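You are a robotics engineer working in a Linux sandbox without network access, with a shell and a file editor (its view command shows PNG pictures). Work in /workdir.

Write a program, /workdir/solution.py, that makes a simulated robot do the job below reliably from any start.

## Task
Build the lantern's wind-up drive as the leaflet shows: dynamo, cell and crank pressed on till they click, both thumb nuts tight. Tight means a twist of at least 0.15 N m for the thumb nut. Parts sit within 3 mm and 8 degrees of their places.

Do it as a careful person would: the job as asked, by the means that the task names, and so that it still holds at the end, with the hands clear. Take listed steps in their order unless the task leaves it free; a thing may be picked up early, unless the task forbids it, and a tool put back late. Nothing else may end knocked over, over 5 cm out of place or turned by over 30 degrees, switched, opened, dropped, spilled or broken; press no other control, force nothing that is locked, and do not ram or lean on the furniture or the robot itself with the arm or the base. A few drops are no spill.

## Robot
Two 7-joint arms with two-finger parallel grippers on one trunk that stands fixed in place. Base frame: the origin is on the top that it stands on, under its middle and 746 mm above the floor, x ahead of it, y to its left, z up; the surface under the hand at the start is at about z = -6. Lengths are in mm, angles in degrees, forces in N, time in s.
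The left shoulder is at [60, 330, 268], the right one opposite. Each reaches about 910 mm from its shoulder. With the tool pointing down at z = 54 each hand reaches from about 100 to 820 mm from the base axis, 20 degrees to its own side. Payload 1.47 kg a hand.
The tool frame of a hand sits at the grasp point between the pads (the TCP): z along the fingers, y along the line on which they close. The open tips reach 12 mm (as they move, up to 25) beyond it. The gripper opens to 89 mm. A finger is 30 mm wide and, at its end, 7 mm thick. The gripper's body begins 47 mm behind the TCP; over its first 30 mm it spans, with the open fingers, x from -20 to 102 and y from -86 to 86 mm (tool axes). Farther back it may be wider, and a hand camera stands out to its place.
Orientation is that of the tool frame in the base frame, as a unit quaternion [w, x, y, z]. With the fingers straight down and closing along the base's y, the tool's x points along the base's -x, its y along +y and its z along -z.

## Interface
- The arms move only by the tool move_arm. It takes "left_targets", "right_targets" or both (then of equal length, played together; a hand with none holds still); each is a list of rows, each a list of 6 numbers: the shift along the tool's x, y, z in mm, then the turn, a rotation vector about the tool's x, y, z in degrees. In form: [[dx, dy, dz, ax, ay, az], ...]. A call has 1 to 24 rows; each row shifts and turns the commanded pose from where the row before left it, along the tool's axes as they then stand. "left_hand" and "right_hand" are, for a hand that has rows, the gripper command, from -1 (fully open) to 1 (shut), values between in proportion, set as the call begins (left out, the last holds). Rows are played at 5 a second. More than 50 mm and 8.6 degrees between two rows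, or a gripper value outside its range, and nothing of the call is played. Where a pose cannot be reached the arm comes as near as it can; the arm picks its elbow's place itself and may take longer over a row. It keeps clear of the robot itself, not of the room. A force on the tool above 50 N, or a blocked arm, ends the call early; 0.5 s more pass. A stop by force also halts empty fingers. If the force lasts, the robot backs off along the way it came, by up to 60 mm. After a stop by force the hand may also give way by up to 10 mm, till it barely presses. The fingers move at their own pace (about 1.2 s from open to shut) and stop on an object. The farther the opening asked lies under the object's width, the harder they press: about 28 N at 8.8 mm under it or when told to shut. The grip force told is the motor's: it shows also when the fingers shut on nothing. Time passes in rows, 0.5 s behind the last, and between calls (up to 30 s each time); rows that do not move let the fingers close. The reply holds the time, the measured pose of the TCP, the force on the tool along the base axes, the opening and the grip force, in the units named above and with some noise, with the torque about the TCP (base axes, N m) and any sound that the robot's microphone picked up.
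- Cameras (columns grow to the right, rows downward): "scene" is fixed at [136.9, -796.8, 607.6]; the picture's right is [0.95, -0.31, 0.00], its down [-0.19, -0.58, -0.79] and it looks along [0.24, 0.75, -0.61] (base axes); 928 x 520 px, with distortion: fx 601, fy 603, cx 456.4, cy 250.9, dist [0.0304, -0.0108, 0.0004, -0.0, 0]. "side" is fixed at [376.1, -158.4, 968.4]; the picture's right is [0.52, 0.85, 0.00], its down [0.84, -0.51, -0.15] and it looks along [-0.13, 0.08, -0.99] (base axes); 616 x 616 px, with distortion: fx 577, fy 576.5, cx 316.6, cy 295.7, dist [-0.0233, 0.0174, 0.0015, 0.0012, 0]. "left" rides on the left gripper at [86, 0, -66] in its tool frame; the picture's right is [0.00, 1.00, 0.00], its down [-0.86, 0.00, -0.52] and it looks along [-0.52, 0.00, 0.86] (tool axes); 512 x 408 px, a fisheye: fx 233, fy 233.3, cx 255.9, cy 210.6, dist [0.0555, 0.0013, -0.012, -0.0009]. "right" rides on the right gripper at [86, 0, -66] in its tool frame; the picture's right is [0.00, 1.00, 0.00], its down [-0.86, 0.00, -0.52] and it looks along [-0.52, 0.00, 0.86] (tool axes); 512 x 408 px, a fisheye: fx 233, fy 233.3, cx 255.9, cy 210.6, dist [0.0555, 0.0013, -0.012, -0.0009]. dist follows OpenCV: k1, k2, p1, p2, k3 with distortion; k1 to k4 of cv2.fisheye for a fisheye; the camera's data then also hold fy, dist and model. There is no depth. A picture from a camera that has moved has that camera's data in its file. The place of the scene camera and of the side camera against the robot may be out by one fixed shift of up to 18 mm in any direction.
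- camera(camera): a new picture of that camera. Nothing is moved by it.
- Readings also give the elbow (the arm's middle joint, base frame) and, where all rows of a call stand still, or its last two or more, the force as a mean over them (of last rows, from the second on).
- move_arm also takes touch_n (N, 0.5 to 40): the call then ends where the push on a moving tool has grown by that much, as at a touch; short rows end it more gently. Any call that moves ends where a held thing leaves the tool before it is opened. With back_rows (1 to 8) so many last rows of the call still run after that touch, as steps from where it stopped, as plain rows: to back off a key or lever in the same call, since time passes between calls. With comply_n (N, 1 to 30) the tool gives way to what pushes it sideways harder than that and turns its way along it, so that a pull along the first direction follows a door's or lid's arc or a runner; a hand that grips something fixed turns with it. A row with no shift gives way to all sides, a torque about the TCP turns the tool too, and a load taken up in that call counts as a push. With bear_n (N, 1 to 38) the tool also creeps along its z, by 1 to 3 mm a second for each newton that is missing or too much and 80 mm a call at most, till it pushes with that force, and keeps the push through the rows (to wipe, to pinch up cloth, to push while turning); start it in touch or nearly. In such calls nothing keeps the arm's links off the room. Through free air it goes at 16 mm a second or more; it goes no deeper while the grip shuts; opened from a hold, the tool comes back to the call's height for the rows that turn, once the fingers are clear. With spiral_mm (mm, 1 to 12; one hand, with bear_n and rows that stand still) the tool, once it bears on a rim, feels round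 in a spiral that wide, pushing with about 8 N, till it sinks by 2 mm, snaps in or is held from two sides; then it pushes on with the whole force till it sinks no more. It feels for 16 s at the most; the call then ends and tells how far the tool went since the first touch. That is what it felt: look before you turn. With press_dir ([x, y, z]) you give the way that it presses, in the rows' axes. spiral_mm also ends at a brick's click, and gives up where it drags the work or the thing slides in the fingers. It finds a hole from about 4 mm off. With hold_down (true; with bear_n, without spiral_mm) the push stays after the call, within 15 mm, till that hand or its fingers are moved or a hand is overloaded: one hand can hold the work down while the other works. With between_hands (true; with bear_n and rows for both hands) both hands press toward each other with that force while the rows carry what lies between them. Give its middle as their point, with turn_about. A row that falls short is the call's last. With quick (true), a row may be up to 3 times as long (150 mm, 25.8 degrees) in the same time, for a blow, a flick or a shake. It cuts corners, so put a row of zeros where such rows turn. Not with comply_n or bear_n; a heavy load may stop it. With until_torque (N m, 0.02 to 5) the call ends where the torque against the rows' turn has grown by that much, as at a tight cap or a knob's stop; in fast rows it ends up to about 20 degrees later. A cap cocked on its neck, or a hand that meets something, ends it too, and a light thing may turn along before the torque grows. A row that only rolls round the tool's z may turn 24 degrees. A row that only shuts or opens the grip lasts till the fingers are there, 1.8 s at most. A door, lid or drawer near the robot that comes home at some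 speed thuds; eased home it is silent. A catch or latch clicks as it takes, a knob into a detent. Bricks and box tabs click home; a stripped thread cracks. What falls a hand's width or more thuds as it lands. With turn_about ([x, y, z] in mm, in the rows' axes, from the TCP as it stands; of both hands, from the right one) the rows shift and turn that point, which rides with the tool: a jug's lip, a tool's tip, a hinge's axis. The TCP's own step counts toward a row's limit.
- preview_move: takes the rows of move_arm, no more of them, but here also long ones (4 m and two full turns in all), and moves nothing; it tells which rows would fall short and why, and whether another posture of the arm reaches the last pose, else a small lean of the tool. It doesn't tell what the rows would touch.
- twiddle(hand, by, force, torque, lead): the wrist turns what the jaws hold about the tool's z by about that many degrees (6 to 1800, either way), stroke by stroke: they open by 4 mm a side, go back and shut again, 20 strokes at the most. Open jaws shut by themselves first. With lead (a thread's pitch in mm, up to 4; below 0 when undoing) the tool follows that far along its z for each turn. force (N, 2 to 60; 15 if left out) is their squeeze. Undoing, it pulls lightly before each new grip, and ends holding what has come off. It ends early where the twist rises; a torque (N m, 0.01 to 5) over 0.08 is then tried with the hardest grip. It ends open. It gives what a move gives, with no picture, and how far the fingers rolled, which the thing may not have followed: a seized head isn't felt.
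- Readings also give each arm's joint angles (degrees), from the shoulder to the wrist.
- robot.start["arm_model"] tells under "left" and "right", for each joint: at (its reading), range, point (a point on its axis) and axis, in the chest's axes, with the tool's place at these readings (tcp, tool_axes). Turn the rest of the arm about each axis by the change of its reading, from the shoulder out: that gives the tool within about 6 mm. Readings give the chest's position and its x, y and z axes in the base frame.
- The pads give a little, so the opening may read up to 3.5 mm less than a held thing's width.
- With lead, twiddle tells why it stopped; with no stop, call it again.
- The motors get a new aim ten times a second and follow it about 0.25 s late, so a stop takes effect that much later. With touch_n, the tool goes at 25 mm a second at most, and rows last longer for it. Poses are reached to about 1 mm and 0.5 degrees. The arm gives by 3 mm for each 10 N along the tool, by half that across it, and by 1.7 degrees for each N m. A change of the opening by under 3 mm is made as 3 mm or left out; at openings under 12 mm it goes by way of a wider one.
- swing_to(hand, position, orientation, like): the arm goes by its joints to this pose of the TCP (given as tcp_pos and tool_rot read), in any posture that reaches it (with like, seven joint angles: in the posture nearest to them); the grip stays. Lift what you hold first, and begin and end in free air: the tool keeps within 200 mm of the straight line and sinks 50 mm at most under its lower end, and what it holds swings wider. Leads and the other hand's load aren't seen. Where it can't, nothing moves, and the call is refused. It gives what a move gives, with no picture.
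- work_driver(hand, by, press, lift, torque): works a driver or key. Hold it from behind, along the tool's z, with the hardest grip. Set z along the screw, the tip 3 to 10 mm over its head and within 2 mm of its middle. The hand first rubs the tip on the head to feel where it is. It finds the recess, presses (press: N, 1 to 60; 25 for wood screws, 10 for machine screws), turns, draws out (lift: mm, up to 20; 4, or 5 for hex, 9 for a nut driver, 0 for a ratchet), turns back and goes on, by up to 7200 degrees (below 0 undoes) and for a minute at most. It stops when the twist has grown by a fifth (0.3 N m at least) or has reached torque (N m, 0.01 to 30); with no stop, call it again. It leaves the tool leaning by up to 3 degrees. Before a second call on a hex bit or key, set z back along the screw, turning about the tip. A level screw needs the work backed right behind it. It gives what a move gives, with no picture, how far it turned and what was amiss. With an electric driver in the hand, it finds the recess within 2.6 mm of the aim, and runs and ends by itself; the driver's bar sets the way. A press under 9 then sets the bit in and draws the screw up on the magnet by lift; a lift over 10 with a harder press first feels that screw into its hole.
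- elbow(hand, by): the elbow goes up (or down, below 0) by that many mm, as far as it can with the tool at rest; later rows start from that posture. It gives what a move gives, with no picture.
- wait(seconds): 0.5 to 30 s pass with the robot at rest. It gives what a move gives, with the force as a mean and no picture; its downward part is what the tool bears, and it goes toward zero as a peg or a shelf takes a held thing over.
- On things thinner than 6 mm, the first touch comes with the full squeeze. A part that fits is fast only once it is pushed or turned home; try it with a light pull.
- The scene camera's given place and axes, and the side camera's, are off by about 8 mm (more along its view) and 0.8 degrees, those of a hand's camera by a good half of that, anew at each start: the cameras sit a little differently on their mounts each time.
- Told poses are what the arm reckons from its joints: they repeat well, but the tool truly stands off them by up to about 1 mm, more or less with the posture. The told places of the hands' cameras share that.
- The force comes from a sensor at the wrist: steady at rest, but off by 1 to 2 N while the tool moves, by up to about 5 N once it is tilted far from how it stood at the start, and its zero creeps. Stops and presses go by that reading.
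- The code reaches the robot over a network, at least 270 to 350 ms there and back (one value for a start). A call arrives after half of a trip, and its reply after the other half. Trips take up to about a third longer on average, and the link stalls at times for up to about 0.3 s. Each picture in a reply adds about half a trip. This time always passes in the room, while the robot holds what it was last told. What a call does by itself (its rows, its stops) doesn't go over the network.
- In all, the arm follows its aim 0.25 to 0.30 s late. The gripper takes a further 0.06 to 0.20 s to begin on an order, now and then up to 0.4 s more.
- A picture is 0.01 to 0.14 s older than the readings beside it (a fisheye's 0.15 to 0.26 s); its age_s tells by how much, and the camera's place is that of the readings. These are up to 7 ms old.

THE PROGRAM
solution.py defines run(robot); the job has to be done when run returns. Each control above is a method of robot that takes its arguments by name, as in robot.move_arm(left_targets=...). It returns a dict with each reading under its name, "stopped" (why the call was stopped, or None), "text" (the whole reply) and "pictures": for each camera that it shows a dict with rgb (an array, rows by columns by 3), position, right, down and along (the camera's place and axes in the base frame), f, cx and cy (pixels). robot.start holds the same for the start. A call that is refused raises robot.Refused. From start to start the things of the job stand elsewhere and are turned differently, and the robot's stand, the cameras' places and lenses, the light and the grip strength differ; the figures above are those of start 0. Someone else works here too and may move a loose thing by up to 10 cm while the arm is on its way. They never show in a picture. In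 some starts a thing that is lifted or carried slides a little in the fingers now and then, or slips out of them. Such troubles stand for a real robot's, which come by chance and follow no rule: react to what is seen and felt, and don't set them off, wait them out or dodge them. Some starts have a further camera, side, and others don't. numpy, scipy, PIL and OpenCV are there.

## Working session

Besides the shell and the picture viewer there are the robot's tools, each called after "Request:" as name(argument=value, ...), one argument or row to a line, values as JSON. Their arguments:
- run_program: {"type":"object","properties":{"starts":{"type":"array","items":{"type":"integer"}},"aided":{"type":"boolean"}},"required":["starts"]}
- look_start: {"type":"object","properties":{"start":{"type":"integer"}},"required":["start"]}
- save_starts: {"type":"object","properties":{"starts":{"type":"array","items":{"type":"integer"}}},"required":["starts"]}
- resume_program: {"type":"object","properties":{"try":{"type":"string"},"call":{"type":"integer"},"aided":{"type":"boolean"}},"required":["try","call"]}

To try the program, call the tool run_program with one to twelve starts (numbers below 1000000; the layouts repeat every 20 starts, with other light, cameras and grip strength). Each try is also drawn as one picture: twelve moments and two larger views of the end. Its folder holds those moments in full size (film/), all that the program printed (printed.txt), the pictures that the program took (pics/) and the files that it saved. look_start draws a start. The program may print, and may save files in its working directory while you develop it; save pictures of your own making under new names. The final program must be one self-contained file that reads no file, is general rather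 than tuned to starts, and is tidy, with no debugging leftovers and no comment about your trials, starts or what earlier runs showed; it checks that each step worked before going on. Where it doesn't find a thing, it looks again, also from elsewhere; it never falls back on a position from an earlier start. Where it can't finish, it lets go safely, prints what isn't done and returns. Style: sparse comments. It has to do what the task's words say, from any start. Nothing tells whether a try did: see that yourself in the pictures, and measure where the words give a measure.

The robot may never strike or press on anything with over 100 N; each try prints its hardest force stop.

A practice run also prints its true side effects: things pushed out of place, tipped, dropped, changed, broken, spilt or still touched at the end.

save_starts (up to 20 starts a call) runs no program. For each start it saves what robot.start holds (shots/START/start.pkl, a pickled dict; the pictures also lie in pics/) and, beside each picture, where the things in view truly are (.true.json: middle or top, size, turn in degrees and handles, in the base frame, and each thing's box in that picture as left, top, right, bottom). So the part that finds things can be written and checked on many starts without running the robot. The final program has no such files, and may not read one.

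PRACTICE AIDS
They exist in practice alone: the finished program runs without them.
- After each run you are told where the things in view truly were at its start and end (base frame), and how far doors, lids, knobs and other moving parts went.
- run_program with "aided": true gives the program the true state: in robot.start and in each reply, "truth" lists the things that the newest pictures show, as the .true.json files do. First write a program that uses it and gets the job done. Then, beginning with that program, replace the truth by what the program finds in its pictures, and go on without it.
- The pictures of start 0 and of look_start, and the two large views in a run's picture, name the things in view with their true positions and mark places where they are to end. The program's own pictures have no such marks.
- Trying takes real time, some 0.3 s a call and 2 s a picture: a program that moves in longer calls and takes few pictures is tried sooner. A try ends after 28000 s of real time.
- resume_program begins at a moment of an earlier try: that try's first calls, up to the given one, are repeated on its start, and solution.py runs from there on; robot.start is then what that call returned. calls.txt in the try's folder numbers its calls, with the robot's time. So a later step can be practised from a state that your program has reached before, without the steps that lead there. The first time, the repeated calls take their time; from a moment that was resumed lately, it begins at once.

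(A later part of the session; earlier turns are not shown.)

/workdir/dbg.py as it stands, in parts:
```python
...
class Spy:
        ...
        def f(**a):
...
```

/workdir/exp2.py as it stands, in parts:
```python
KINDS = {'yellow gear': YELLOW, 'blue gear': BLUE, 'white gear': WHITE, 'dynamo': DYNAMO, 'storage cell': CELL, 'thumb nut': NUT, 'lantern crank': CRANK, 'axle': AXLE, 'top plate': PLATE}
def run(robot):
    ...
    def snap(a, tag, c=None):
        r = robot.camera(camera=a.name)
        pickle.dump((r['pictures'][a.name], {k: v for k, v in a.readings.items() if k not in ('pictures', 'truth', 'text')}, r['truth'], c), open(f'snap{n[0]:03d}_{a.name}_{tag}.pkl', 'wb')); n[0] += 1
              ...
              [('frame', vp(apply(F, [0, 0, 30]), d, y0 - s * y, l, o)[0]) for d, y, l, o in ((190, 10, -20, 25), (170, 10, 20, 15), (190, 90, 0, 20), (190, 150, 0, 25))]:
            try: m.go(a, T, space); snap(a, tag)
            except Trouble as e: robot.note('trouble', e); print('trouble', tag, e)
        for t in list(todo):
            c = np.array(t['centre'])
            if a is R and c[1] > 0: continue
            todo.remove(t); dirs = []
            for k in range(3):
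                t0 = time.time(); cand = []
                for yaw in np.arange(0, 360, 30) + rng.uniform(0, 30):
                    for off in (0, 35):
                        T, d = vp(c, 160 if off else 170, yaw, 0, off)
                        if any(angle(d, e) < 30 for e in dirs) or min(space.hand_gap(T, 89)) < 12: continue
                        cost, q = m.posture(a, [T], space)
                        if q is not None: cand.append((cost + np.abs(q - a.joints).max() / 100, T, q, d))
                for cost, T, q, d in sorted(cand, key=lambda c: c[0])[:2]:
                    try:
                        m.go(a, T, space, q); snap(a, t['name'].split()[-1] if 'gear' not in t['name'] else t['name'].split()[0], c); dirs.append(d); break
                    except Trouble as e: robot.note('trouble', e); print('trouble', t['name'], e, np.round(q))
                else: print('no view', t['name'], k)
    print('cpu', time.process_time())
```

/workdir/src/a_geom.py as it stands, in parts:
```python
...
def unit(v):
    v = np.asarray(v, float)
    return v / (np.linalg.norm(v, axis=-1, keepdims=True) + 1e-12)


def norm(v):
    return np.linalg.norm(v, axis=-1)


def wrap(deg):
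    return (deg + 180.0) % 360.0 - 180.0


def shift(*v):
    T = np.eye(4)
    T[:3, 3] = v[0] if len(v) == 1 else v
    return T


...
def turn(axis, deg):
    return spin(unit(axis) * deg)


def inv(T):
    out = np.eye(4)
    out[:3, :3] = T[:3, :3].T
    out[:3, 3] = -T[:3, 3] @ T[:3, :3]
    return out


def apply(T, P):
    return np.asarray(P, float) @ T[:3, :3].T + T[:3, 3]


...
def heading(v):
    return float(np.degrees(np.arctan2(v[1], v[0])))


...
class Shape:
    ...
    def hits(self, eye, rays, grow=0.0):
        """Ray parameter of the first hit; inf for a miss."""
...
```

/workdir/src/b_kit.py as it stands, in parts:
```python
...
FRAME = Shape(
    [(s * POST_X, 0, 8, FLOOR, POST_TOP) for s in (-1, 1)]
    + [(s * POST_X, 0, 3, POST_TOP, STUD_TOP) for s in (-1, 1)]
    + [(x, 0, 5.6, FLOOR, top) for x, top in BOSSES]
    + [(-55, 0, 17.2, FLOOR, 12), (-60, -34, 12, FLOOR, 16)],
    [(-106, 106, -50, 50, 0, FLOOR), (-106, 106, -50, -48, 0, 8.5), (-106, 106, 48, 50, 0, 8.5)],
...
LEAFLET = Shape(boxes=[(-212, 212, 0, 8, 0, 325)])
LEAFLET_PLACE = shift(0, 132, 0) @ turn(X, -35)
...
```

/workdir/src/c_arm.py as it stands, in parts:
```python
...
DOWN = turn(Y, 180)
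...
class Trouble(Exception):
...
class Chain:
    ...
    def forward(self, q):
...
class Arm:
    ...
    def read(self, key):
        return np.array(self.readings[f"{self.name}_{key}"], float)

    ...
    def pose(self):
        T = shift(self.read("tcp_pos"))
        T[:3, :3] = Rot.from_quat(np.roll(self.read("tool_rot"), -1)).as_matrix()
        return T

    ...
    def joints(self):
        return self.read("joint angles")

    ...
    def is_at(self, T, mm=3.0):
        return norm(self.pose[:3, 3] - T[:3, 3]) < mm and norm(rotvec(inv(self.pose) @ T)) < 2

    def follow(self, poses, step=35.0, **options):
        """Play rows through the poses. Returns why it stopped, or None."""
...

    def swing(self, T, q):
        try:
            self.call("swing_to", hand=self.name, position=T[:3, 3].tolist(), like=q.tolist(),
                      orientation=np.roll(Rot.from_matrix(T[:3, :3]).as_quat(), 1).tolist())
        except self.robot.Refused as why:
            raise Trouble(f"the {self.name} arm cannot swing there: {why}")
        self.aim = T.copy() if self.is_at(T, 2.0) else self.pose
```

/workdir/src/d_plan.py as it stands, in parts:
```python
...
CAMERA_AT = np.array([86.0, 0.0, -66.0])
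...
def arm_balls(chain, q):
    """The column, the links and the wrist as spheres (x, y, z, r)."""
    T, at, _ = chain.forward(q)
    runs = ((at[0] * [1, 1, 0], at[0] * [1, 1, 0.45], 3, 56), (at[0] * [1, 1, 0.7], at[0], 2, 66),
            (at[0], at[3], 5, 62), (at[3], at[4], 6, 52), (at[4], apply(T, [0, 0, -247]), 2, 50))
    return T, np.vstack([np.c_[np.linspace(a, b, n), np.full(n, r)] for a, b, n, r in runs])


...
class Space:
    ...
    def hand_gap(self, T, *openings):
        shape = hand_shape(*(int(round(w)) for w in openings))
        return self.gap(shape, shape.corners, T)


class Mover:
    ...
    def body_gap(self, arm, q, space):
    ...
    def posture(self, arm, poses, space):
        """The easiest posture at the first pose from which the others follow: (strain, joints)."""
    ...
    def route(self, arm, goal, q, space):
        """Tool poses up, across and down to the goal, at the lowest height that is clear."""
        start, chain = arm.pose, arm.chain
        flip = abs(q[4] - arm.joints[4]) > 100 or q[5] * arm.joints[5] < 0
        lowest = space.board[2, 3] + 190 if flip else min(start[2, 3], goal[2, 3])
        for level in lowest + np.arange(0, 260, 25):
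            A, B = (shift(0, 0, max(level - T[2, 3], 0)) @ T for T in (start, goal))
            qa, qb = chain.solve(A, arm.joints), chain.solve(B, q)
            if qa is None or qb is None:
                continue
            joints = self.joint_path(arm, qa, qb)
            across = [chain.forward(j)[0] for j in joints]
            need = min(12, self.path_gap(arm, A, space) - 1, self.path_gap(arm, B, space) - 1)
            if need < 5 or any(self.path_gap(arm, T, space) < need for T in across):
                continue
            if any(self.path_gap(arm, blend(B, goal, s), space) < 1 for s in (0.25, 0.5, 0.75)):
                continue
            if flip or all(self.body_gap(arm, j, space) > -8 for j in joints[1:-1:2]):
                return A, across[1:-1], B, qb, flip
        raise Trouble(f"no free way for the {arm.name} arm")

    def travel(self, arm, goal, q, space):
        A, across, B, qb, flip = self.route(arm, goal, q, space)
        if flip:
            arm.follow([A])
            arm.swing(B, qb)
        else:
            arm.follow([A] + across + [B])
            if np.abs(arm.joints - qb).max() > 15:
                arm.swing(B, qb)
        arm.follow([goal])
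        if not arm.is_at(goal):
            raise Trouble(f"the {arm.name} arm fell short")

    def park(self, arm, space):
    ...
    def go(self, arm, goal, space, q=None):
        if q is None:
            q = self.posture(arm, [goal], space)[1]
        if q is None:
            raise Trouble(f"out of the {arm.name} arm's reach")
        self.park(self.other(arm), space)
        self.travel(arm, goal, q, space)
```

```bash
cd /workdir
python3 - <<'E'
s=open('src/d_plan.py').read()
s=s.replace("(at[0] * [1, 1, 0.7], at[0], 2, 66)","(at[0] * [1, 1, 0.75], at[0], 2, 84)")
s=s.replace('''        if flip:
            arm.follow([A])
            arm.swing(B, qb)
        else:
            arm.follow([A] + across + [B])
            if np.abs(arm.joints - qb).max() > 15:
                arm.swing(B, qb)
        arm.follow([goal])
        if not arm.is_at(goal):
            raise Trouble(f"the {arm.name} arm fell short")
''','''        arm.reach([A] if flip else [A] + across + [B])
        elbows = [arm.chain.forward(j)[1][3] for j in (arm.joints, qb)]
        if flip or np.abs(arm.joints - qb).max() > 25 or norm(elbows[0] - elbows[1]) > 35:
            arm.swing(B, qb)
        arm.reach([goal])
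''')
s=s.replace('''            if flip or all(''','''            if self.body_gap(arm, qb, space) < -3:
                continue
            if flip or all(''')
s+='''
    def view_poses(self, arm, point, size, seen, solids, wanted):
        """Upright tool poses whose camera sees the point, the most telling first."""
        tilt, way, far, yaw = np.array(list(itertools.product(
            np.radians([12, 28, 42]), np.radians(np.arange(0, 360, 30)), (135, 175, 240), np.arange(0, 360, 30)))).T
        back = np.stack([np.sin(tilt) * np.cos(way), np.sin(tilt) * np.sin(way), np.cos(tilt)], 1)
        yaw = yaw + heading(-arm.pose[:3, 0])
        ahead = np.stack([np.cos(np.radians(yaw)), np.sin(np.radians(yaw)), 0 * yaw], 1)
        tcp = point + back * far[:, None] + ahead * CAMERA_AT[0] + Z * CAMERA_AT[2]
        half = np.degrees(size / far)
        pitch = np.degrees(np.arctan2(-(back * ahead).sum(1), back[:, 2]))
        aside = np.degrees(np.arcsin(np.abs(np.cross(back, ahead)[:, 2])))
        top = np.where(aside + half < arm.opening / 5, 60, 40)
        cost = far / 60 + aside / 40 + norm(tcp - arm.pose[:3, 3]) / 400 + np.abs(wrap(yaw - yaw[0])) / 150
        cost += 3 * np.maximum(1 - (norm(tcp[:, :2] - arm.chain.points[0][:2]) - 200) / 60, 0)
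        cost += 100 * ((pitch + half > top) | (pitch - half < -14 + aside ** 2 / 120))
        for eye in seen:
            cost += 4 * np.maximum(1 - np.degrees(np.arccos(np.minimum(back @ unit(eye - point), 1))) / 45, 0)
        if wanted is not None:
            cost += 6 * (0.7 - back @ wanted)
        for shape, T in solids:
            cost += 5 * (np.abs(shape.hits(apply(inv(T), point), back @ T[:3, :3], 3.0) - 130) < 125)
        return [(cost[i], shift(tcp[i]) @ turn(Z, yaw[i]) @ DOWN) for i in np.argsort(cost)[:300] if cost[i] < 50]

    def go_see(self, arm, point, size, space, seen=(), solids=(), wanted=None):
        found = []
        for cost, T in self.view_poses(arm, point, size, seen, solids, wanted):
            if len(found) > 3 and cost > min(f[0] for f in found):
                break
            if min(space.hand_gap(T, arm.opening)) > 14:
                strain, q = self.posture(arm, [T], space)
                if q is not None:
                    found.append((cost + strain + 2 * (q[5] < 0) + abs(q[6] - arm.joints[6]) / 200, T, q))
        for _, T, q in sorted(found, key=lambda f: f[0])[:4]:
            try:
                return self.go(arm, T, space, q)
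            except Trouble:
                continue
        raise Trouble(f"the {arm.name} camera cannot get there")
'''
open('src/d_plan.py','w').write(s)
s=open('src/c_arm.py').read()
s=s.replace('''    def swing(self''','''    def reach(self, poses, step=35.0, **options):
        stopped = self.follow(poses, step, **options)
        if not stopped and not self.is_at(poses[-1], 2.0) and self.is_at(poses[-1], 15.0):
            stopped = self.follow(poses[-1:], step, **options)
        if stopped or not self.is_at(poses[-1]):
            raise Trouble(stopped or f"the {self.name} arm fell short")

    def swing(self''')
open('src/c_arm.py','w').write(s)
s=open('exp2.py').read()
i=s.index("                t0 = time.time(); cand"); j=s.index("    print('cpu'")
s=s[:i]+'''                try:
                    m.go_see(a, c, min(KINDS[t['name']].radius, 35), space, dirs, [(FRAME, F), (LEAFLET, F @ LEAFLET_PLACE)]); snap(a, t['name'].split()[-1] if 'gear' not in t['name'] else t['name'].split()[0], c); dirs.append(apply(a.pose, CAMERA_AT))
                except Trouble as e: print('trouble', t['name'], e)
'''+s[j:]
open('exp2.py','w').write(s)
E
cat src/a_geom.py src/b_kit.py src/c_arm.py src/d_plan.py dbg.py exp2.py > solution.py
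```

```text
(no output)
```

Request:
run_program(
  starts=[4,9,13,17,18,19],
  aided=true,
)

```text
start 4: the program ran to its end; ended at 237 s after 116 calls; force stops 0; side effects: none; picture: runs/006_start4/film.png
truly, at the start (base frame, mm): axle middle [221.0, 181.0, 41.0], turned -86.0 degrees; axle middle [224.0, 136.0, 41.0], turned -86.0 degrees; axle middle [227.0, 91.0, 41.0], turned -86.0 degrees; yellow gear middle [449.0, 141.0, 17.0], turned -13.0 degrees; blue gear middle [237.0, 253.0, 8.0], turned 9.0 degrees; white gear middle [260.0, -232.0, 27.0], turned -28.0 degrees; top plate middle [238.0, -59.0, 22.0], turned -86.0 degrees; dynamo middle [153.0, 104.0, 19.0], turned 36.0 degrees; storage cell middle [178.0, 36.0, 17.0], turned 93.0 degrees; thumb nut middle [314.0, -310.0, 4.0], turned -122.0 degrees; thumb nut middle [464.0, -121.0, 13.0], turned 40.0 degrees; lantern crank middle [456.0, -296.0, 9.0], turned 18.0 degrees; leaflet middle [604.0, -8.0, 140.0], turned -86.0 degrees; lantern drive frame middle [376.0, -24.0, 46.0], turned -86.0 degrees; project board middle [441.0, -20.0, 13.0], turned -86.0 degrees
truly, at the end (base frame, mm): axle middle [221.0, 181.0, 41.0], turned -86.0 degrees; axle middle [224.0, 136.0, 41.0], turned -86.0 degrees; axle middle [227.0, 91.0, 41.0], turned -86.0 degrees; yellow gear middle [449.0, 141.0, 17.0], turned -13.0 degrees; blue gear middle [237.0, 253.0, 8.0], turned 9.0 degrees; white gear middle [260.0, -232.0, 27.0], turned -28.0 degrees; top plate middle [238.0, -59.0, 22.0], turned -86.0 degrees; dynamo middle [153.0, 104.0, 19.0], turned 36.0 degrees; storage cell middle [178.0, 36.0, 17.0], turned 93.0 degrees; thumb nut middle [314.0, -310.0, 4.0], turned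 -122.0 degrees; thumb nut middle [464.0, -121.0, 13.0], turned 40.0 degrees; lantern crank middle [456.0, -296.0, 9.0], turned 18.0 degrees; lantern drive frame middle [376.0, -24.0, 46.0], turned -86.0 degrees; project board middle [441.0, -20.0, 13.0], turned -86.0 degrees; leaflet middle [604.0, -8.0, 140.0], turned -86.0 degrees
cpu 4.651064129

start 9: the program ran to its end; ended at 204 s after 110 calls; force stops 0; side effects: none; picture: runs/006_start9/film.png
truly, at the start (base frame, mm): axle middle [205.0, 138.0, 35.0], turned -84.0 degrees; axle middle [210.0, 93.0, 35.0], turned -84.0 degrees; axle middle [215.0, 49.0, 35.0], turned -84.0 degrees; yellow gear middle [152.0, 94.0, 11.0], turned 2.0 degrees; blue gear middle [284.0, 199.0, 9.0], turned -116.0 degrees; white gear middle [253.0, -343.0, 19.0], turned 6.0 degrees; top plate middle [231.0, -101.0, 16.0], turned -84.0 degrees; dynamo middle [276.0, -2.0, 18.0], turned 126.0 degrees; storage cell middle [189.0, -106.0, 11.0], turned 69.0 degrees; thumb nut middle [471.0, -163.0, 7.0], turned 164.0 degrees; thumb nut middle [456.0, -337.0, -2.0], turned 53.0 degrees; lantern crank middle [392.0, -294.0, 10.0], turned -14.0 degrees; leaflet middle [595.0, -35.0, 134.0], turned -84.0 degrees; lantern drive frame middle [367.0, -60.0, 40.0], turned -84.0 degrees; project board middle [432.0, -53.0, 7.0], turned -84.0 degrees
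truly, at the end (base frame, mm): axle middle [205.0, 138.0, 35.0], turned -84.0 degrees; axle middle [210.0, 93.0, 35.0], turned -84.0 degrees; axle middle [215.0, 49.0, 35.0], turned -84.0 degrees; yellow gear middle [152.0, 94.0, 11.0], turned 2.0 degrees; blue gear middle [284.0, 199.0, 9.0], turned -116.0 degrees; white gear middle [253.0, -343.0, 19.0], turned 6.0 degrees; top plate middle [231.0, -101.0, 16.0], turned -84.0 degrees; dynamo middle [276.0, -2.0, 18.0], turned 126.0 degrees; storage cell middle [189.0, -106.0, 11.0], turned 69.0 degrees; thumb nut middle [471.0, -163.0, 7.0], turned 164.0 degrees; thumb nut middle [456.0, -337.0, -2.0], turned 53.0 degrees; lantern crank middle [392.0, -294.0, 10.0], turned -14.0 degrees; lantern drive frame middle [367.0, -60.0, 40.0], turned -84.0 degrees; project board middle [432.0, -53.0, 7.0], turned -84.0 degrees; leaflet middle [595.0, -35.0, 134.0], turned -84.0 degrees
cpu 4.102249903

start 13: the program ran to its end; ended at 244 s after 115 calls; force stops 0; side effects: none; picture: runs/006_start13/film.png
truly, at the start (base frame, mm): axle middle [191.0, 310.0, 36.0], turned -84.0 degrees; axle middle [196.0, 265.0, 36.0], turned -84.0 degrees; axle middle [201.0, 220.0, 36.0], turned -84.0 degrees; yellow gear middle [414.0, 328.0, 12.0], turned 39.0 degrees; blue gear middle [233.0, 337.0, 12.0], turned 85.0 degrees; white gear middle [373.0, -157.0, 20.0], turned -2.0 degrees; top plate middle [218.0, 71.0, 17.0], turned -84.0 degrees; dynamo middle [170.0, 51.0, 19.0], turned -29.0 degrees; storage cell middle [450.0, 112.0, 12.0], turned 103.0 degrees; thumb nut middle [164.0, 109.0, 8.0], turned -144.0 degrees; thumb nut middle [459.0, -55.0, 8.0], turned -1.0 degrees; lantern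 crank middle [468.0, -177.0, 3.0], turned -11.0 degrees; leaflet middle [581.0, 136.0, 136.0], turned -84.0 degrees; project board middle [419.0, 118.0, 8.0], turned -84.0 degrees; lantern drive frame middle [354.0, 111.0, 41.0], turned -84.0 degrees
truly, at the end (base frame, mm): axle middle [191.0, 310.0, 36.0], turned -84.0 degrees; axle middle [196.0, 265.0, 36.0], turned -84.0 degrees; axle middle [201.0, 220.0, 36.0], turned -84.0 degrees; yellow gear middle [414.0, 328.0, 12.0], turned 39.0 degrees; blue gear middle [233.0, 337.0, 12.0], turned 85.0 degrees; white gear middle [373.0, -157.0, 20.0], turned -2.0 degrees; top plate middle [218.0, 71.0, 17.0], turned -84.0 degrees; dynamo middle [170.0, 51.0, 19.0], turned -29.0 degrees; storage cell middle [450.0, 112.0, 12.0], turned 103.0 degrees; thumb nut middle [164.0, 109.0, 8.0], turned -144.0 degrees; thumb nut middle [459.0, -55.0, 8.0], turned -1.0 degrees; lantern crank middle [468.0, -177.0, 3.0], turned -11.0 degrees; lantern drive frame middle [354.0, 111.0, 41.0], turned -84.0 degrees; project board middle [419.0, 118.0, 8.0], turned -84.0 degrees; leaflet middle [581.0, 136.0, 136.0], turned -84.0 degrees
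cpu 4.068584045

start 17: the program ran to its end; ended at 212 s after 110 calls; force stops 0; side effects: none; picture: runs/006_start17/film.png
truly, at the start (base frame, mm): axle middle [196.0, 219.0, 37.0], turned -88.0 degrees; axle middle [197.0, 174.0, 37.0], turned -88.0 degrees; axle middle [198.0, 129.0, 37.0], turned -88.0 degrees; yellow gear middle [306.0, 243.0, 13.0], turned -138.0 degrees; blue gear middle [464.0, 271.0, 13.0], turned 54.0 degrees; white gear middle [321.0, -192.0, 23.0], turned 90.0 degrees; top plate middle [202.0, -21.0, 18.0], turned -88.0 degrees; dynamo middle [130.0, -65.0, 15.0], turned -96.0 degrees; storage cell middle [157.0, -13.0, 13.0], turned -111.0 degrees; thumb nut middle [449.0, -241.0, 9.0], turned -45.0 degrees; thumb nut middle [209.0, -251.0, 9.0], turned 76.0 degrees; lantern crank middle [365.0, -265.0, 8.0], turned -9.0 degrees; leaflet middle [570.0, 15.0, 137.0], turned -88.0 degrees; project board middle [407.0, 10.0, 9.0], turned -88.0 degrees; lantern drive frame middle [342.0, 8.0, 42.0], turned -88.0 degrees
truly, at the end (base frame, mm): axle middle [196.0, 219.0, 37.0], turned -88.0 degrees; axle middle [197.0, 174.0, 37.0], turned -88.0 degrees; axle middle [198.0, 129.0, 37.0], turned -88.0 degrees; yellow gear middle [306.0, 243.0, 13.0], turned -138.0 degrees; blue gear middle [464.0, 271.0, 13.0], turned 54.0 degrees; white gear middle [321.0, -192.0, 23.0], turned 90.0 degrees; top plate middle [202.0, -21.0, 18.0], turned -88.0 degrees; dynamo middle [130.0, -65.0, 15.0], turned -96.0 degrees; storage cell middle [157.0, -13.0, 13.0], turned -111.0 degrees; thumb nut middle [449.0, -241.0, 9.0], turned -45.0 degrees; thumb nut middle [209.0, -251.0, 9.0], turned 76.0 degrees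; lantern crank middle [365.0, -265.0, 8.0], turned -9.0 degrees; lantern drive frame middle [342.0, 8.0, 42.0], turned -88.0 degrees; project board middle [407.0, 10.0, 9.0], turned -88.0 degrees; leaflet middle [570.0, 15.0, 137.0], turned -88.0 degrees
cpu 4.286717844

start 18: the program ran to its end; ended at 229 s after 111 calls; force stops 0; side effects: none; picture: runs/006_start18/film.png
truly, at the start (base frame, mm): axle middle [163.0, 125.0, 35.0], turned -84.0 degrees; axle middle [168.0, 81.0, 35.0], turned -84.0 degrees; axle middle [173.0, 36.0, 35.0], turned -84.0 degrees; yellow gear middle [311.0, 98.0, 12.0], turned 95.0 degrees; blue gear middle [399.0, 213.0, 8.0], turned 123.0 degrees; white gear middle [413.0, -299.0, 21.0], turned 57.0 degrees; top plate middle [189.0, -113.0, 17.0], turned -84.0 degrees; dynamo middle [316.0, 162.0, 18.0], turned -180.0 degrees; storage cell middle [139.0, -180.0, 11.0], turned -142.0 degrees; thumb nut middle [428.0, -73.0, 8.0], turned -80.0 degrees; thumb nut middle [495.0, -324.0, 4.0], turned -57.0 degrees; lantern crank middle [208.0, -328.0, 11.0], turned -51.0 degrees; leaflet middle [553.0, -48.0, 135.0], turned -84.0 degrees; lantern drive frame middle [326.0, -73.0, 41.0], turned -84.0 degrees; project board middle [390.0, -66.0, 8.0], turned -84.0 degrees
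truly, at the end (base frame, mm): axle middle [163.0, 125.0, 35.0], turned -84.0 degrees; axle middle [168.0, 81.0, 35.0], turned -84.0 degrees; axle middle [173.0, 36.0, 35.0], turned -84.0 degrees; yellow gear middle [311.0, 98.0, 12.0], turned 95.0 degrees; blue gear middle [399.0, 213.0, 8.0], turned 123.0 degrees; white gear middle [413.0, -299.0, 21.0], turned 57.0 degrees; top plate middle [189.0, -113.0, 17.0], turned -84.0 degrees; dynamo middle [316.0, 162.0, 18.0], turned -180.0 degrees; storage cell middle [139.0, -180.0, 11.0], turned -142.0 degrees; thumb nut middle [428.0, -73.0, 8.0], turned -80.0 degrees; thumb nut middle [495.0, -324.0, 4.0], turned -57.0 degrees; lantern crank middle [208.0, -328.0, 11.0], turned -51.0 degrees; lantern drive frame middle [326.0, -73.0, 41.0], turned -84.0 degrees; project board middle [390.0, -66.0, 8.0], turned -84.0 degrees
cpu 4.641874811

start 19: the program ran to its end; ended at 220 s after 108 calls; force stops 0; side effects: none; picture: runs/006_start19/film.png
truly, at the start (base frame, mm): axle middle [260.0, 123.0, 42.0], turned -91.0 degrees; axle middle [259.0, 78.0, 42.0], turned -91.0 degrees; axle middle [258.0, 33.0, 42.0], turned -91.0 degrees; yellow gear middle [403.0, 55.0, 18.0], turned 9.0 degrees; blue gear middle [405.0, 178.0, 15.0], turned 98.0 degrees; white gear middle [456.0, -266.0, 28.0], turned 48.0 degrees; top plate middle [255.0, -117.0, 23.0], turned -91.0 degrees; dynamo middle [334.0, 194.0, 14.0], turned -4.0 degrees; storage cell middle [212.0, 59.0, 18.0], turned 155.0 degrees; thumb nut middle [485.0, -133.0, 14.0], turned -39.0 degrees; thumb nut middle [441.0, -368.0, 11.0], turned -7.0 degrees; lantern crank middle [322.0, -318.0, 17.0], turned 26.0 degrees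; lantern drive frame middle [396.0, -95.0, 47.0], turned -91.0 degrees; project board middle [461.0, -96.0, 14.0], turned -91.0 degrees; leaflet middle [625.0, -99.0, 141.0], turned -91.0 degrees
truly, at the end (base frame, mm): axle middle [260.0, 123.0, 42.0], turned -91.0 degrees; axle middle [259.0, 78.0, 42.0], turned -91.0 degrees; axle middle [258.0, 33.0, 42.0], turned -91.0 degrees; yellow gear middle [403.0, 55.0, 18.0], turned 9.0 degrees; blue gear middle [405.0, 178.0, 15.0], turned 98.0 degrees; white gear middle [456.0, -266.0, 28.0], turned 48.0 degrees; top plate middle [255.0, -117.0, 23.0], turned -91.0 degrees; dynamo middle [334.0, 194.0, 14.0], turned -4.0 degrees; storage cell middle [212.0, 59.0, 18.0], turned 155.0 degrees; thumb nut middle [485.0, -133.0, 14.0], turned -39.0 degrees; thumb nut middle [441.0, -368.0, 11.0], turned -7.0 degrees; lantern crank middle [322.0, -318.0, 17.0], turned 26.0 degrees; lantern drive frame middle [396.0, -95.0, 47.0], turned -91.0 degrees; project board middle [461.0, -96.0, 14.0], turned -91.0 degrees; leaflet middle [625.0, -99.0, 141.0], turned -91.0 degrees
cpu 3.861847348
```

```bash
cd /workdir; grep -c 'REFUSED\|short by\|stopped' runs/006*/log.txt
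```

```text
runs/006_start13/log.txt:0
runs/006_start17/log.txt:0
runs/006_start18/log.txt:0
runs/006_start19/log.txt:0
runs/006_start4/log.txt:0
runs/006_start9/log.txt:0
```

```bash
cd /workdir && ls && cat src/a_geom.py src/b_kit.py
```

```text
ba.py
base.py
dbg.py
exp1.py
exp2.py
fitdims.py
lg.sh
pics
runs
shots
solution.py
src
start0
t1.py
truth.py
vis.py
import functools
import itertools

import cv2
import numpy as np
from scipy import ndimage
from scipy.spatial.transform import Rotation as Rot

X, Y, Z = np.eye(3)
HANDS = ("left", "right")


# ---------------------------------------------------------------- geometry

def unit(v):
    v = np.asarray(v, float)
    return v / (np.linalg.norm(v, axis=-1, keepdims=True) + 1e-12)


def norm(v):
    return np.linalg.norm(v, axis=-1)


def wrap(deg):
    return (deg + 180.0) % 360.0 - 180.0


def shift(*v):
    T = np.eye(4)
    T[:3, 3] = v[0] if len(v) == 1 else v
    return T


def spin(vec):
    T = np.eye(4)
    T[:3, :3] = cv2.Rodrigues(np.radians(np.asarray(vec, float)))[0]
    return T


def turn(axis, deg):
    return spin(unit(axis) * deg)


def inv(T):
    out = np.eye(4)
    out[:3, :3] = T[:3, :3].T
    out[:3, 3] = -T[:3, 3] @ T[:3, :3]
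    return out


def apply(T, P):
    return np.asarray(P, float) @ T[:3, :3].T + T[:3, 3]


def about(point, T):
    return shift(point) @ T @ shift(-np.asarray(point))


def placed(T, point):
    out = T.copy()
    out[:3, 3] = point
    return out


def rotvec(T):
    return Rot.from_matrix(T[:3, :3]).as_rotvec(degrees=True)


def heading(v):
    return float(np.degrees(np.arctan2(v[1], v[0])))


def angle(a, b):
    return float(np.degrees(np.arccos(np.clip(unit(a) @ unit(b), -1, 1))))


def align(a, b):
    axis = np.cross(a, b)
    if norm(axis) < 1e-9:
        axis = np.cross(a, [0.6, 0.8, 0.1])
    return turn(axis, angle(a, b))


def blend(A, B, s):
    return placed(A @ spin(s * rotvec(inv(A) @ B)), A[:3, 3] * (1 - s) + B[:3, 3] * s)


class Shape:
    """Upright cylinders (x, y, r, z0, z1), boxes (x0, x1, y0, y1, z0, z1) and drawn circles (x, y, r, z)."""

    def __init__(self, cyls=(), boxes=(), circles=()):
        self.cyls = np.array(cyls, float).reshape(-1, 5)
        self.boxes = np.array(boxes, float).reshape(-1, 3, 2)
        self.circles = np.array(circles, float).reshape(-1, 4)

    def distances(self, P):
        out = []
        P = P[..., None, :]
        if len(self.cyls):
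            x, y, r, z0, z1 = self.cyls.T
            a = np.hypot(P[..., 0] - x, P[..., 1] - y) - r
            b = np.maximum(z0 - P[..., 2], P[..., 2] - z1)
            out.append(np.hypot(np.maximum(a, 0), np.maximum(b, 0)) + np.minimum(np.maximum(a, b), 0))
        if len(self.boxes):
            d = np.maximum(self.boxes[:, :, 0] - P, P - self.boxes[:, :, 1])
            out.append(norm(np.maximum(d, 0)) + np.minimum(d.max(-1), 0))
        return np.concatenate(out, -1)

    def distance(self, P):
        return self.distances(P).min(-1)

    def hits(self, eye, rays, grow=0.0):
        """Ray parameter of the first hit; inf for a miss."""
        d = np.where(np.abs(rays) < 1e-9, 1e-9, rays)[:, None, :]
        near, far = [], []
        if len(self.cyls):
            x, y, r, z0, z1 = self.cyls.T
            ox, oy = eye[0] - x, eye[1] - y
            a = d[..., 0] ** 2 + d[..., 1] ** 2
            b = d[..., 0] * ox + d[..., 1] * oy
            disc = b * b - a * (ox * ox + oy * oy - (r + grow) ** 2)
            root = np.sqrt(np.maximum(disc, 0))
            t0, t1 = (z0 - grow - eye[2]) / d[..., 2], (z1 + grow - eye[2]) / d[..., 2]
            near.append(np.maximum((-b - root) / a, np.minimum(t0, t1)))
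            far.append(np.where(disc > 0, np.minimum((root - b) / a, np.maximum(t0, t1)), -1))
        if len(self.boxes):
            t0, t1 = (self.boxes[:, :, 0] - grow - eye) / d, (self.boxes[:, :, 1] + grow - eye) / d
            near.append(np.minimum(t0, t1).max(-1))
            far.append(np.maximum(t0, t1).min(-1))
        near, far = np.hstack(near), np.hstack(far)
        return np.where((far > near) & (far > 0), near, np.inf).min(1)

    def edges(self, eye, step):
        """Points and tangents of the edges and outlines seen from eye."""
        pts, tan = [], []

        def line(a, b):
            n = max(2, int(norm(b - a) / step))
            pts.append(a + (b - a) * ((np.arange(n) + 0.5) / n)[:, None])
            tan.append(np.tile(unit(b - a), (n, 1)))

        rims = [(x, y, r, z) for x, y, r, z0, z1 in self.cyls for z in (z0, z1)]
        for x, y, r, z in rims + list(self.circles):
            a = np.linspace(0, 2 * np.pi, max(10, int(2 * np.pi * r / step)), endpoint=False)
            pts.append(np.stack([x + r * np.cos(a), y + r * np.sin(a), z + 0 * a], 1))
            tan.append(np.stack([-np.sin(a), np.cos(a), 0 * a], 1))
        for x, y, r, z0, z1 in self.cyls:
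            far = np.hypot(eye[0] - x, eye[1] - y)
            for side in (-1, 1) if far > 1.5 * r else ():
                a = np.arctan2(eye[1] - y, eye[0] - x) + side * np.arccos(r / far)
                foot = np.array([x + r * np.cos(a), y + r * np.sin(a), z0])
                line(foot, foot + Z * (z1 - z0))
        for box in self.boxes:
            corners = np.array(list(itertools.product(*box)))
            for i, bit in itertools.product(range(8), (1, 2, 4)):
                if not i & bit:
                    line(corners[i], corners[i | bit])
        pts, tan = np.vstack(pts), np.vstack(tan)
        seen = self.hits(eye, pts - eye, -0.05) > 1
        return pts[seen], tan[seen]

    def surface(self, step):
        """Points and normals over the outside, and the piece each lies on."""
        pts, nrm, piece = [], [], []

        def span(a, b):
            return np.linspace(a, b, max(2, int(np.ceil((b - a) / step)) + 1))

        def add(P, n, k):
            pts.append(P)
            nrm.append(np.broadcast_to(n, P.shape))
            piece.append(np.full(len(P), k))

        def ring(r):
            a = np.linspace(0, 2 * np.pi, max(6, int(2 * np.pi * r / step)) if r else 1, endpoint=False)
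            return np.stack([np.cos(a), np.sin(a), 0 * a], 1)

        for k, (x, y, r, z0, z1) in enumerate(self.cyls):
            for z in span(z0, z1):
                add(ring(r) * r + [x, y, z], ring(r), k)
            for rr in span(0, r)[:-1]:
                add(ring(rr) * rr + [x, y, z0], -Z, k)
                add(ring(rr) * rr + [x, y, z1], Z, k)
        for k, box in enumerate(self.boxes, len(self.cyls)):
            for axis, side in itertools.product(range(3), (0, 1)):
                grid = [box[i, side:side + 1] if i == axis else span(*box[i]) for i in range(3)]
                add(np.stack(np.meshgrid(*grid), -1).reshape(-1, 3), np.eye(3)[axis] * (2 * side - 1), k)
        pts, nrm, piece = np.vstack(pts), np.vstack(nrm), np.concatenate(piece)
        outside = self.distance(pts) > -0.1
        return pts[outside], nrm[outside], piece[outside]


# ---------------------------------------------------------------- pictures

def sample(img, uv):
    flat = np.ascontiguousarray(uv, np.float32).reshape(-1, 2)
    rows = np.pad(flat, ((0, -len(flat) % 256 + 256), (0, 0))).reshape(-1, 256, 2)
    out = cv2.remap(img, rows, None, cv2.INTER_LINEAR)
    return out.reshape((-1,) + img.shape[2:])[:len(flat)].reshape(uv.shape[:-1] + img.shape[2:])


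class Lens:
    def __init__(self, pic):
        self.f = np.array([pic["f"], pic["fy"]])
        self.c = np.array([pic["cx"], pic["cy"]])
        self.k = np.array(pic["dist"])
        self.size = pic["rgb"].shape[:2]

    def bend(self, t):
        t2, k = t * t, self.k
        return 1 + t2 * (k[0] + t2 * (k[1] + t2 * (k[2] + t2 * k[3])))

    def project(self, P):
        r = np.hypot(P[..., 0], P[..., 1]) + 1e-9
        t = np.minimum(np.arctan2(r, P[..., 2]), 1.5)
        return P[..., :2] * (t * self.bend(t) / r)[..., None] * self.f + self.c

    def rays(self, uv):
        xy = (np.asarray(uv, float) - self.c) / self.f
        t = r = np.clip(norm(xy), 1e-9, 1.4)
        for _ in range(6):
            t = r / self.bend(t)
        return np.concatenate([unit(xy) * np.sin(t)[..., None], np.cos(t)[..., None]], -1)


def told_pose(pic):
    T = shift(pic["position"])
    T[:3, :3] = Rot.from_matrix(np.stack([pic["right"], pic["down"], pic["along"]], 1)).as_matrix()
    return T


# ---------------------------------------------------------------- the kit
# Frame axes: x along the gear train towards the crank, y towards the leaflet, z up from the board.

FLOOR, POST_TOP, STUD_TOP, POST_X = 6.0, 61.5, 76.0, 90.0
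BOSSES = ((-22.5, 29.0), (10.0, 39.0), (42.5, 49.0))
FRAME = Shape(
    [(s * POST_X, 0, 8, FLOOR, POST_TOP) for s in (-1, 1)]
    + [(s * POST_X, 0, 3, POST_TOP, STUD_TOP) for s in (-1, 1)]
    + [(x, 0, 5.6, FLOOR, top) for x, top in BOSSES]
    + [(-55, 0, 17.2, FLOOR, 12), (-60, -34, 12, FLOOR, 16)],
    [(-106, 106, -50, 50, 0, FLOOR), (-106, 106, -50, -48, 0, 8.5), (-106, 106, 48, 50, 0, 8.5)],
    [(x, 0, 3.2, top) for x, top in BOSSES] + [(-55, 0, 14.8, 12), (-60, -34, 9.6, 16)])
BOARD_DEPTH = 9.0
BOARD = Shape(boxes=[(-260, 260, -200, 330, -BOARD_DEPTH, 0)])
BUSHES = [(x, -140.0) for x in (-125, -170, -215)]
PLATE_REST = (25.0, -140.0, 12.0)
HOLDERS = Shape([(x, y, 9, 0, 20) for x, y in BUSHES], [(x - 4, x + 4, -163, -117, 0, 12) for x in (-40, 90)])
LEAFLET = Shape(boxes=[(-212, 212, 0, 8, 0, 325)])
LEAFLET_PLACE = shift(0, 132, 0) @ turn(X, -35)


class Kind:
    def __init__(self, name, shape, paints):
        self.name, self.shape, self.paints = name, shape, paints
        self.points, self.normals, self.pieces = shape.surface(3.0)
        self.middle = (self.points.min(0) + self.points.max(0)) / 2
        self.radius = norm(self.points - self.middle).max()


WHEEL = (0, 0, 25.2, 0, 8)
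GEAR = Shape([WHEEL, (0, 0, 7.8, 8, 19)], circles=[(0, 0, 3.3, 0), (0, 0, 3.3, 19)])
YELLOW = Kind("yellow gear", GEAR, ("yellow", "yellow"))
BLUE = Kind("blue gear", GEAR, ("blue", "blue"))
WHITE = Kind("white gear", Shape([WHEEL, (0, 0, 5.5, 8, 30), (0, 0, 4, 30, 38)]), ("white",) * 3)
DYNAMO = Kind("dynamo", Shape([(0, 0, 14, 0, 22), (0, 0, 7.8, 22, 32)]), ("steel", "brass"))
CELL = Kind("cell", Shape([(0, 0, 9, 0, 33.8), (0, 0, 6.5, 33.8, 34)]), ("green", "steel"))
NUT = Kind("thumb nut", Shape([(0, 0, 12, 0, 11)], circles=[(0, 0, 3.3, 0), (0, 0, 3.3, 11)]), ("brass",))
CRANK = Kind("crank", Shape([(0, 0, 10, 0, 17), (36, 0, 7, 6, 28)], [(0, 40, -6, 6, 0, 6)]), ("black",) * 3)
AXLE = Kind("axle", Shape([(0, 0, 3, 0, 66)]), ("steel",))
PLATE_HOLES = ((-POST_X, 3.6), (BOSSES[0][0], 3.6), (BOSSES[1][0], 3.6), (BOSSES[2][0], 6.5), (POST_X, 3.6))
PLATE = Kind("top plate", Shape(boxes=[(-102, 102, -15, 15, 0, 5)],
                                circles=[(x, 0, r, z) for x, r in PLATE_HOLES for z in (0, 5)]), ("steel",))
```

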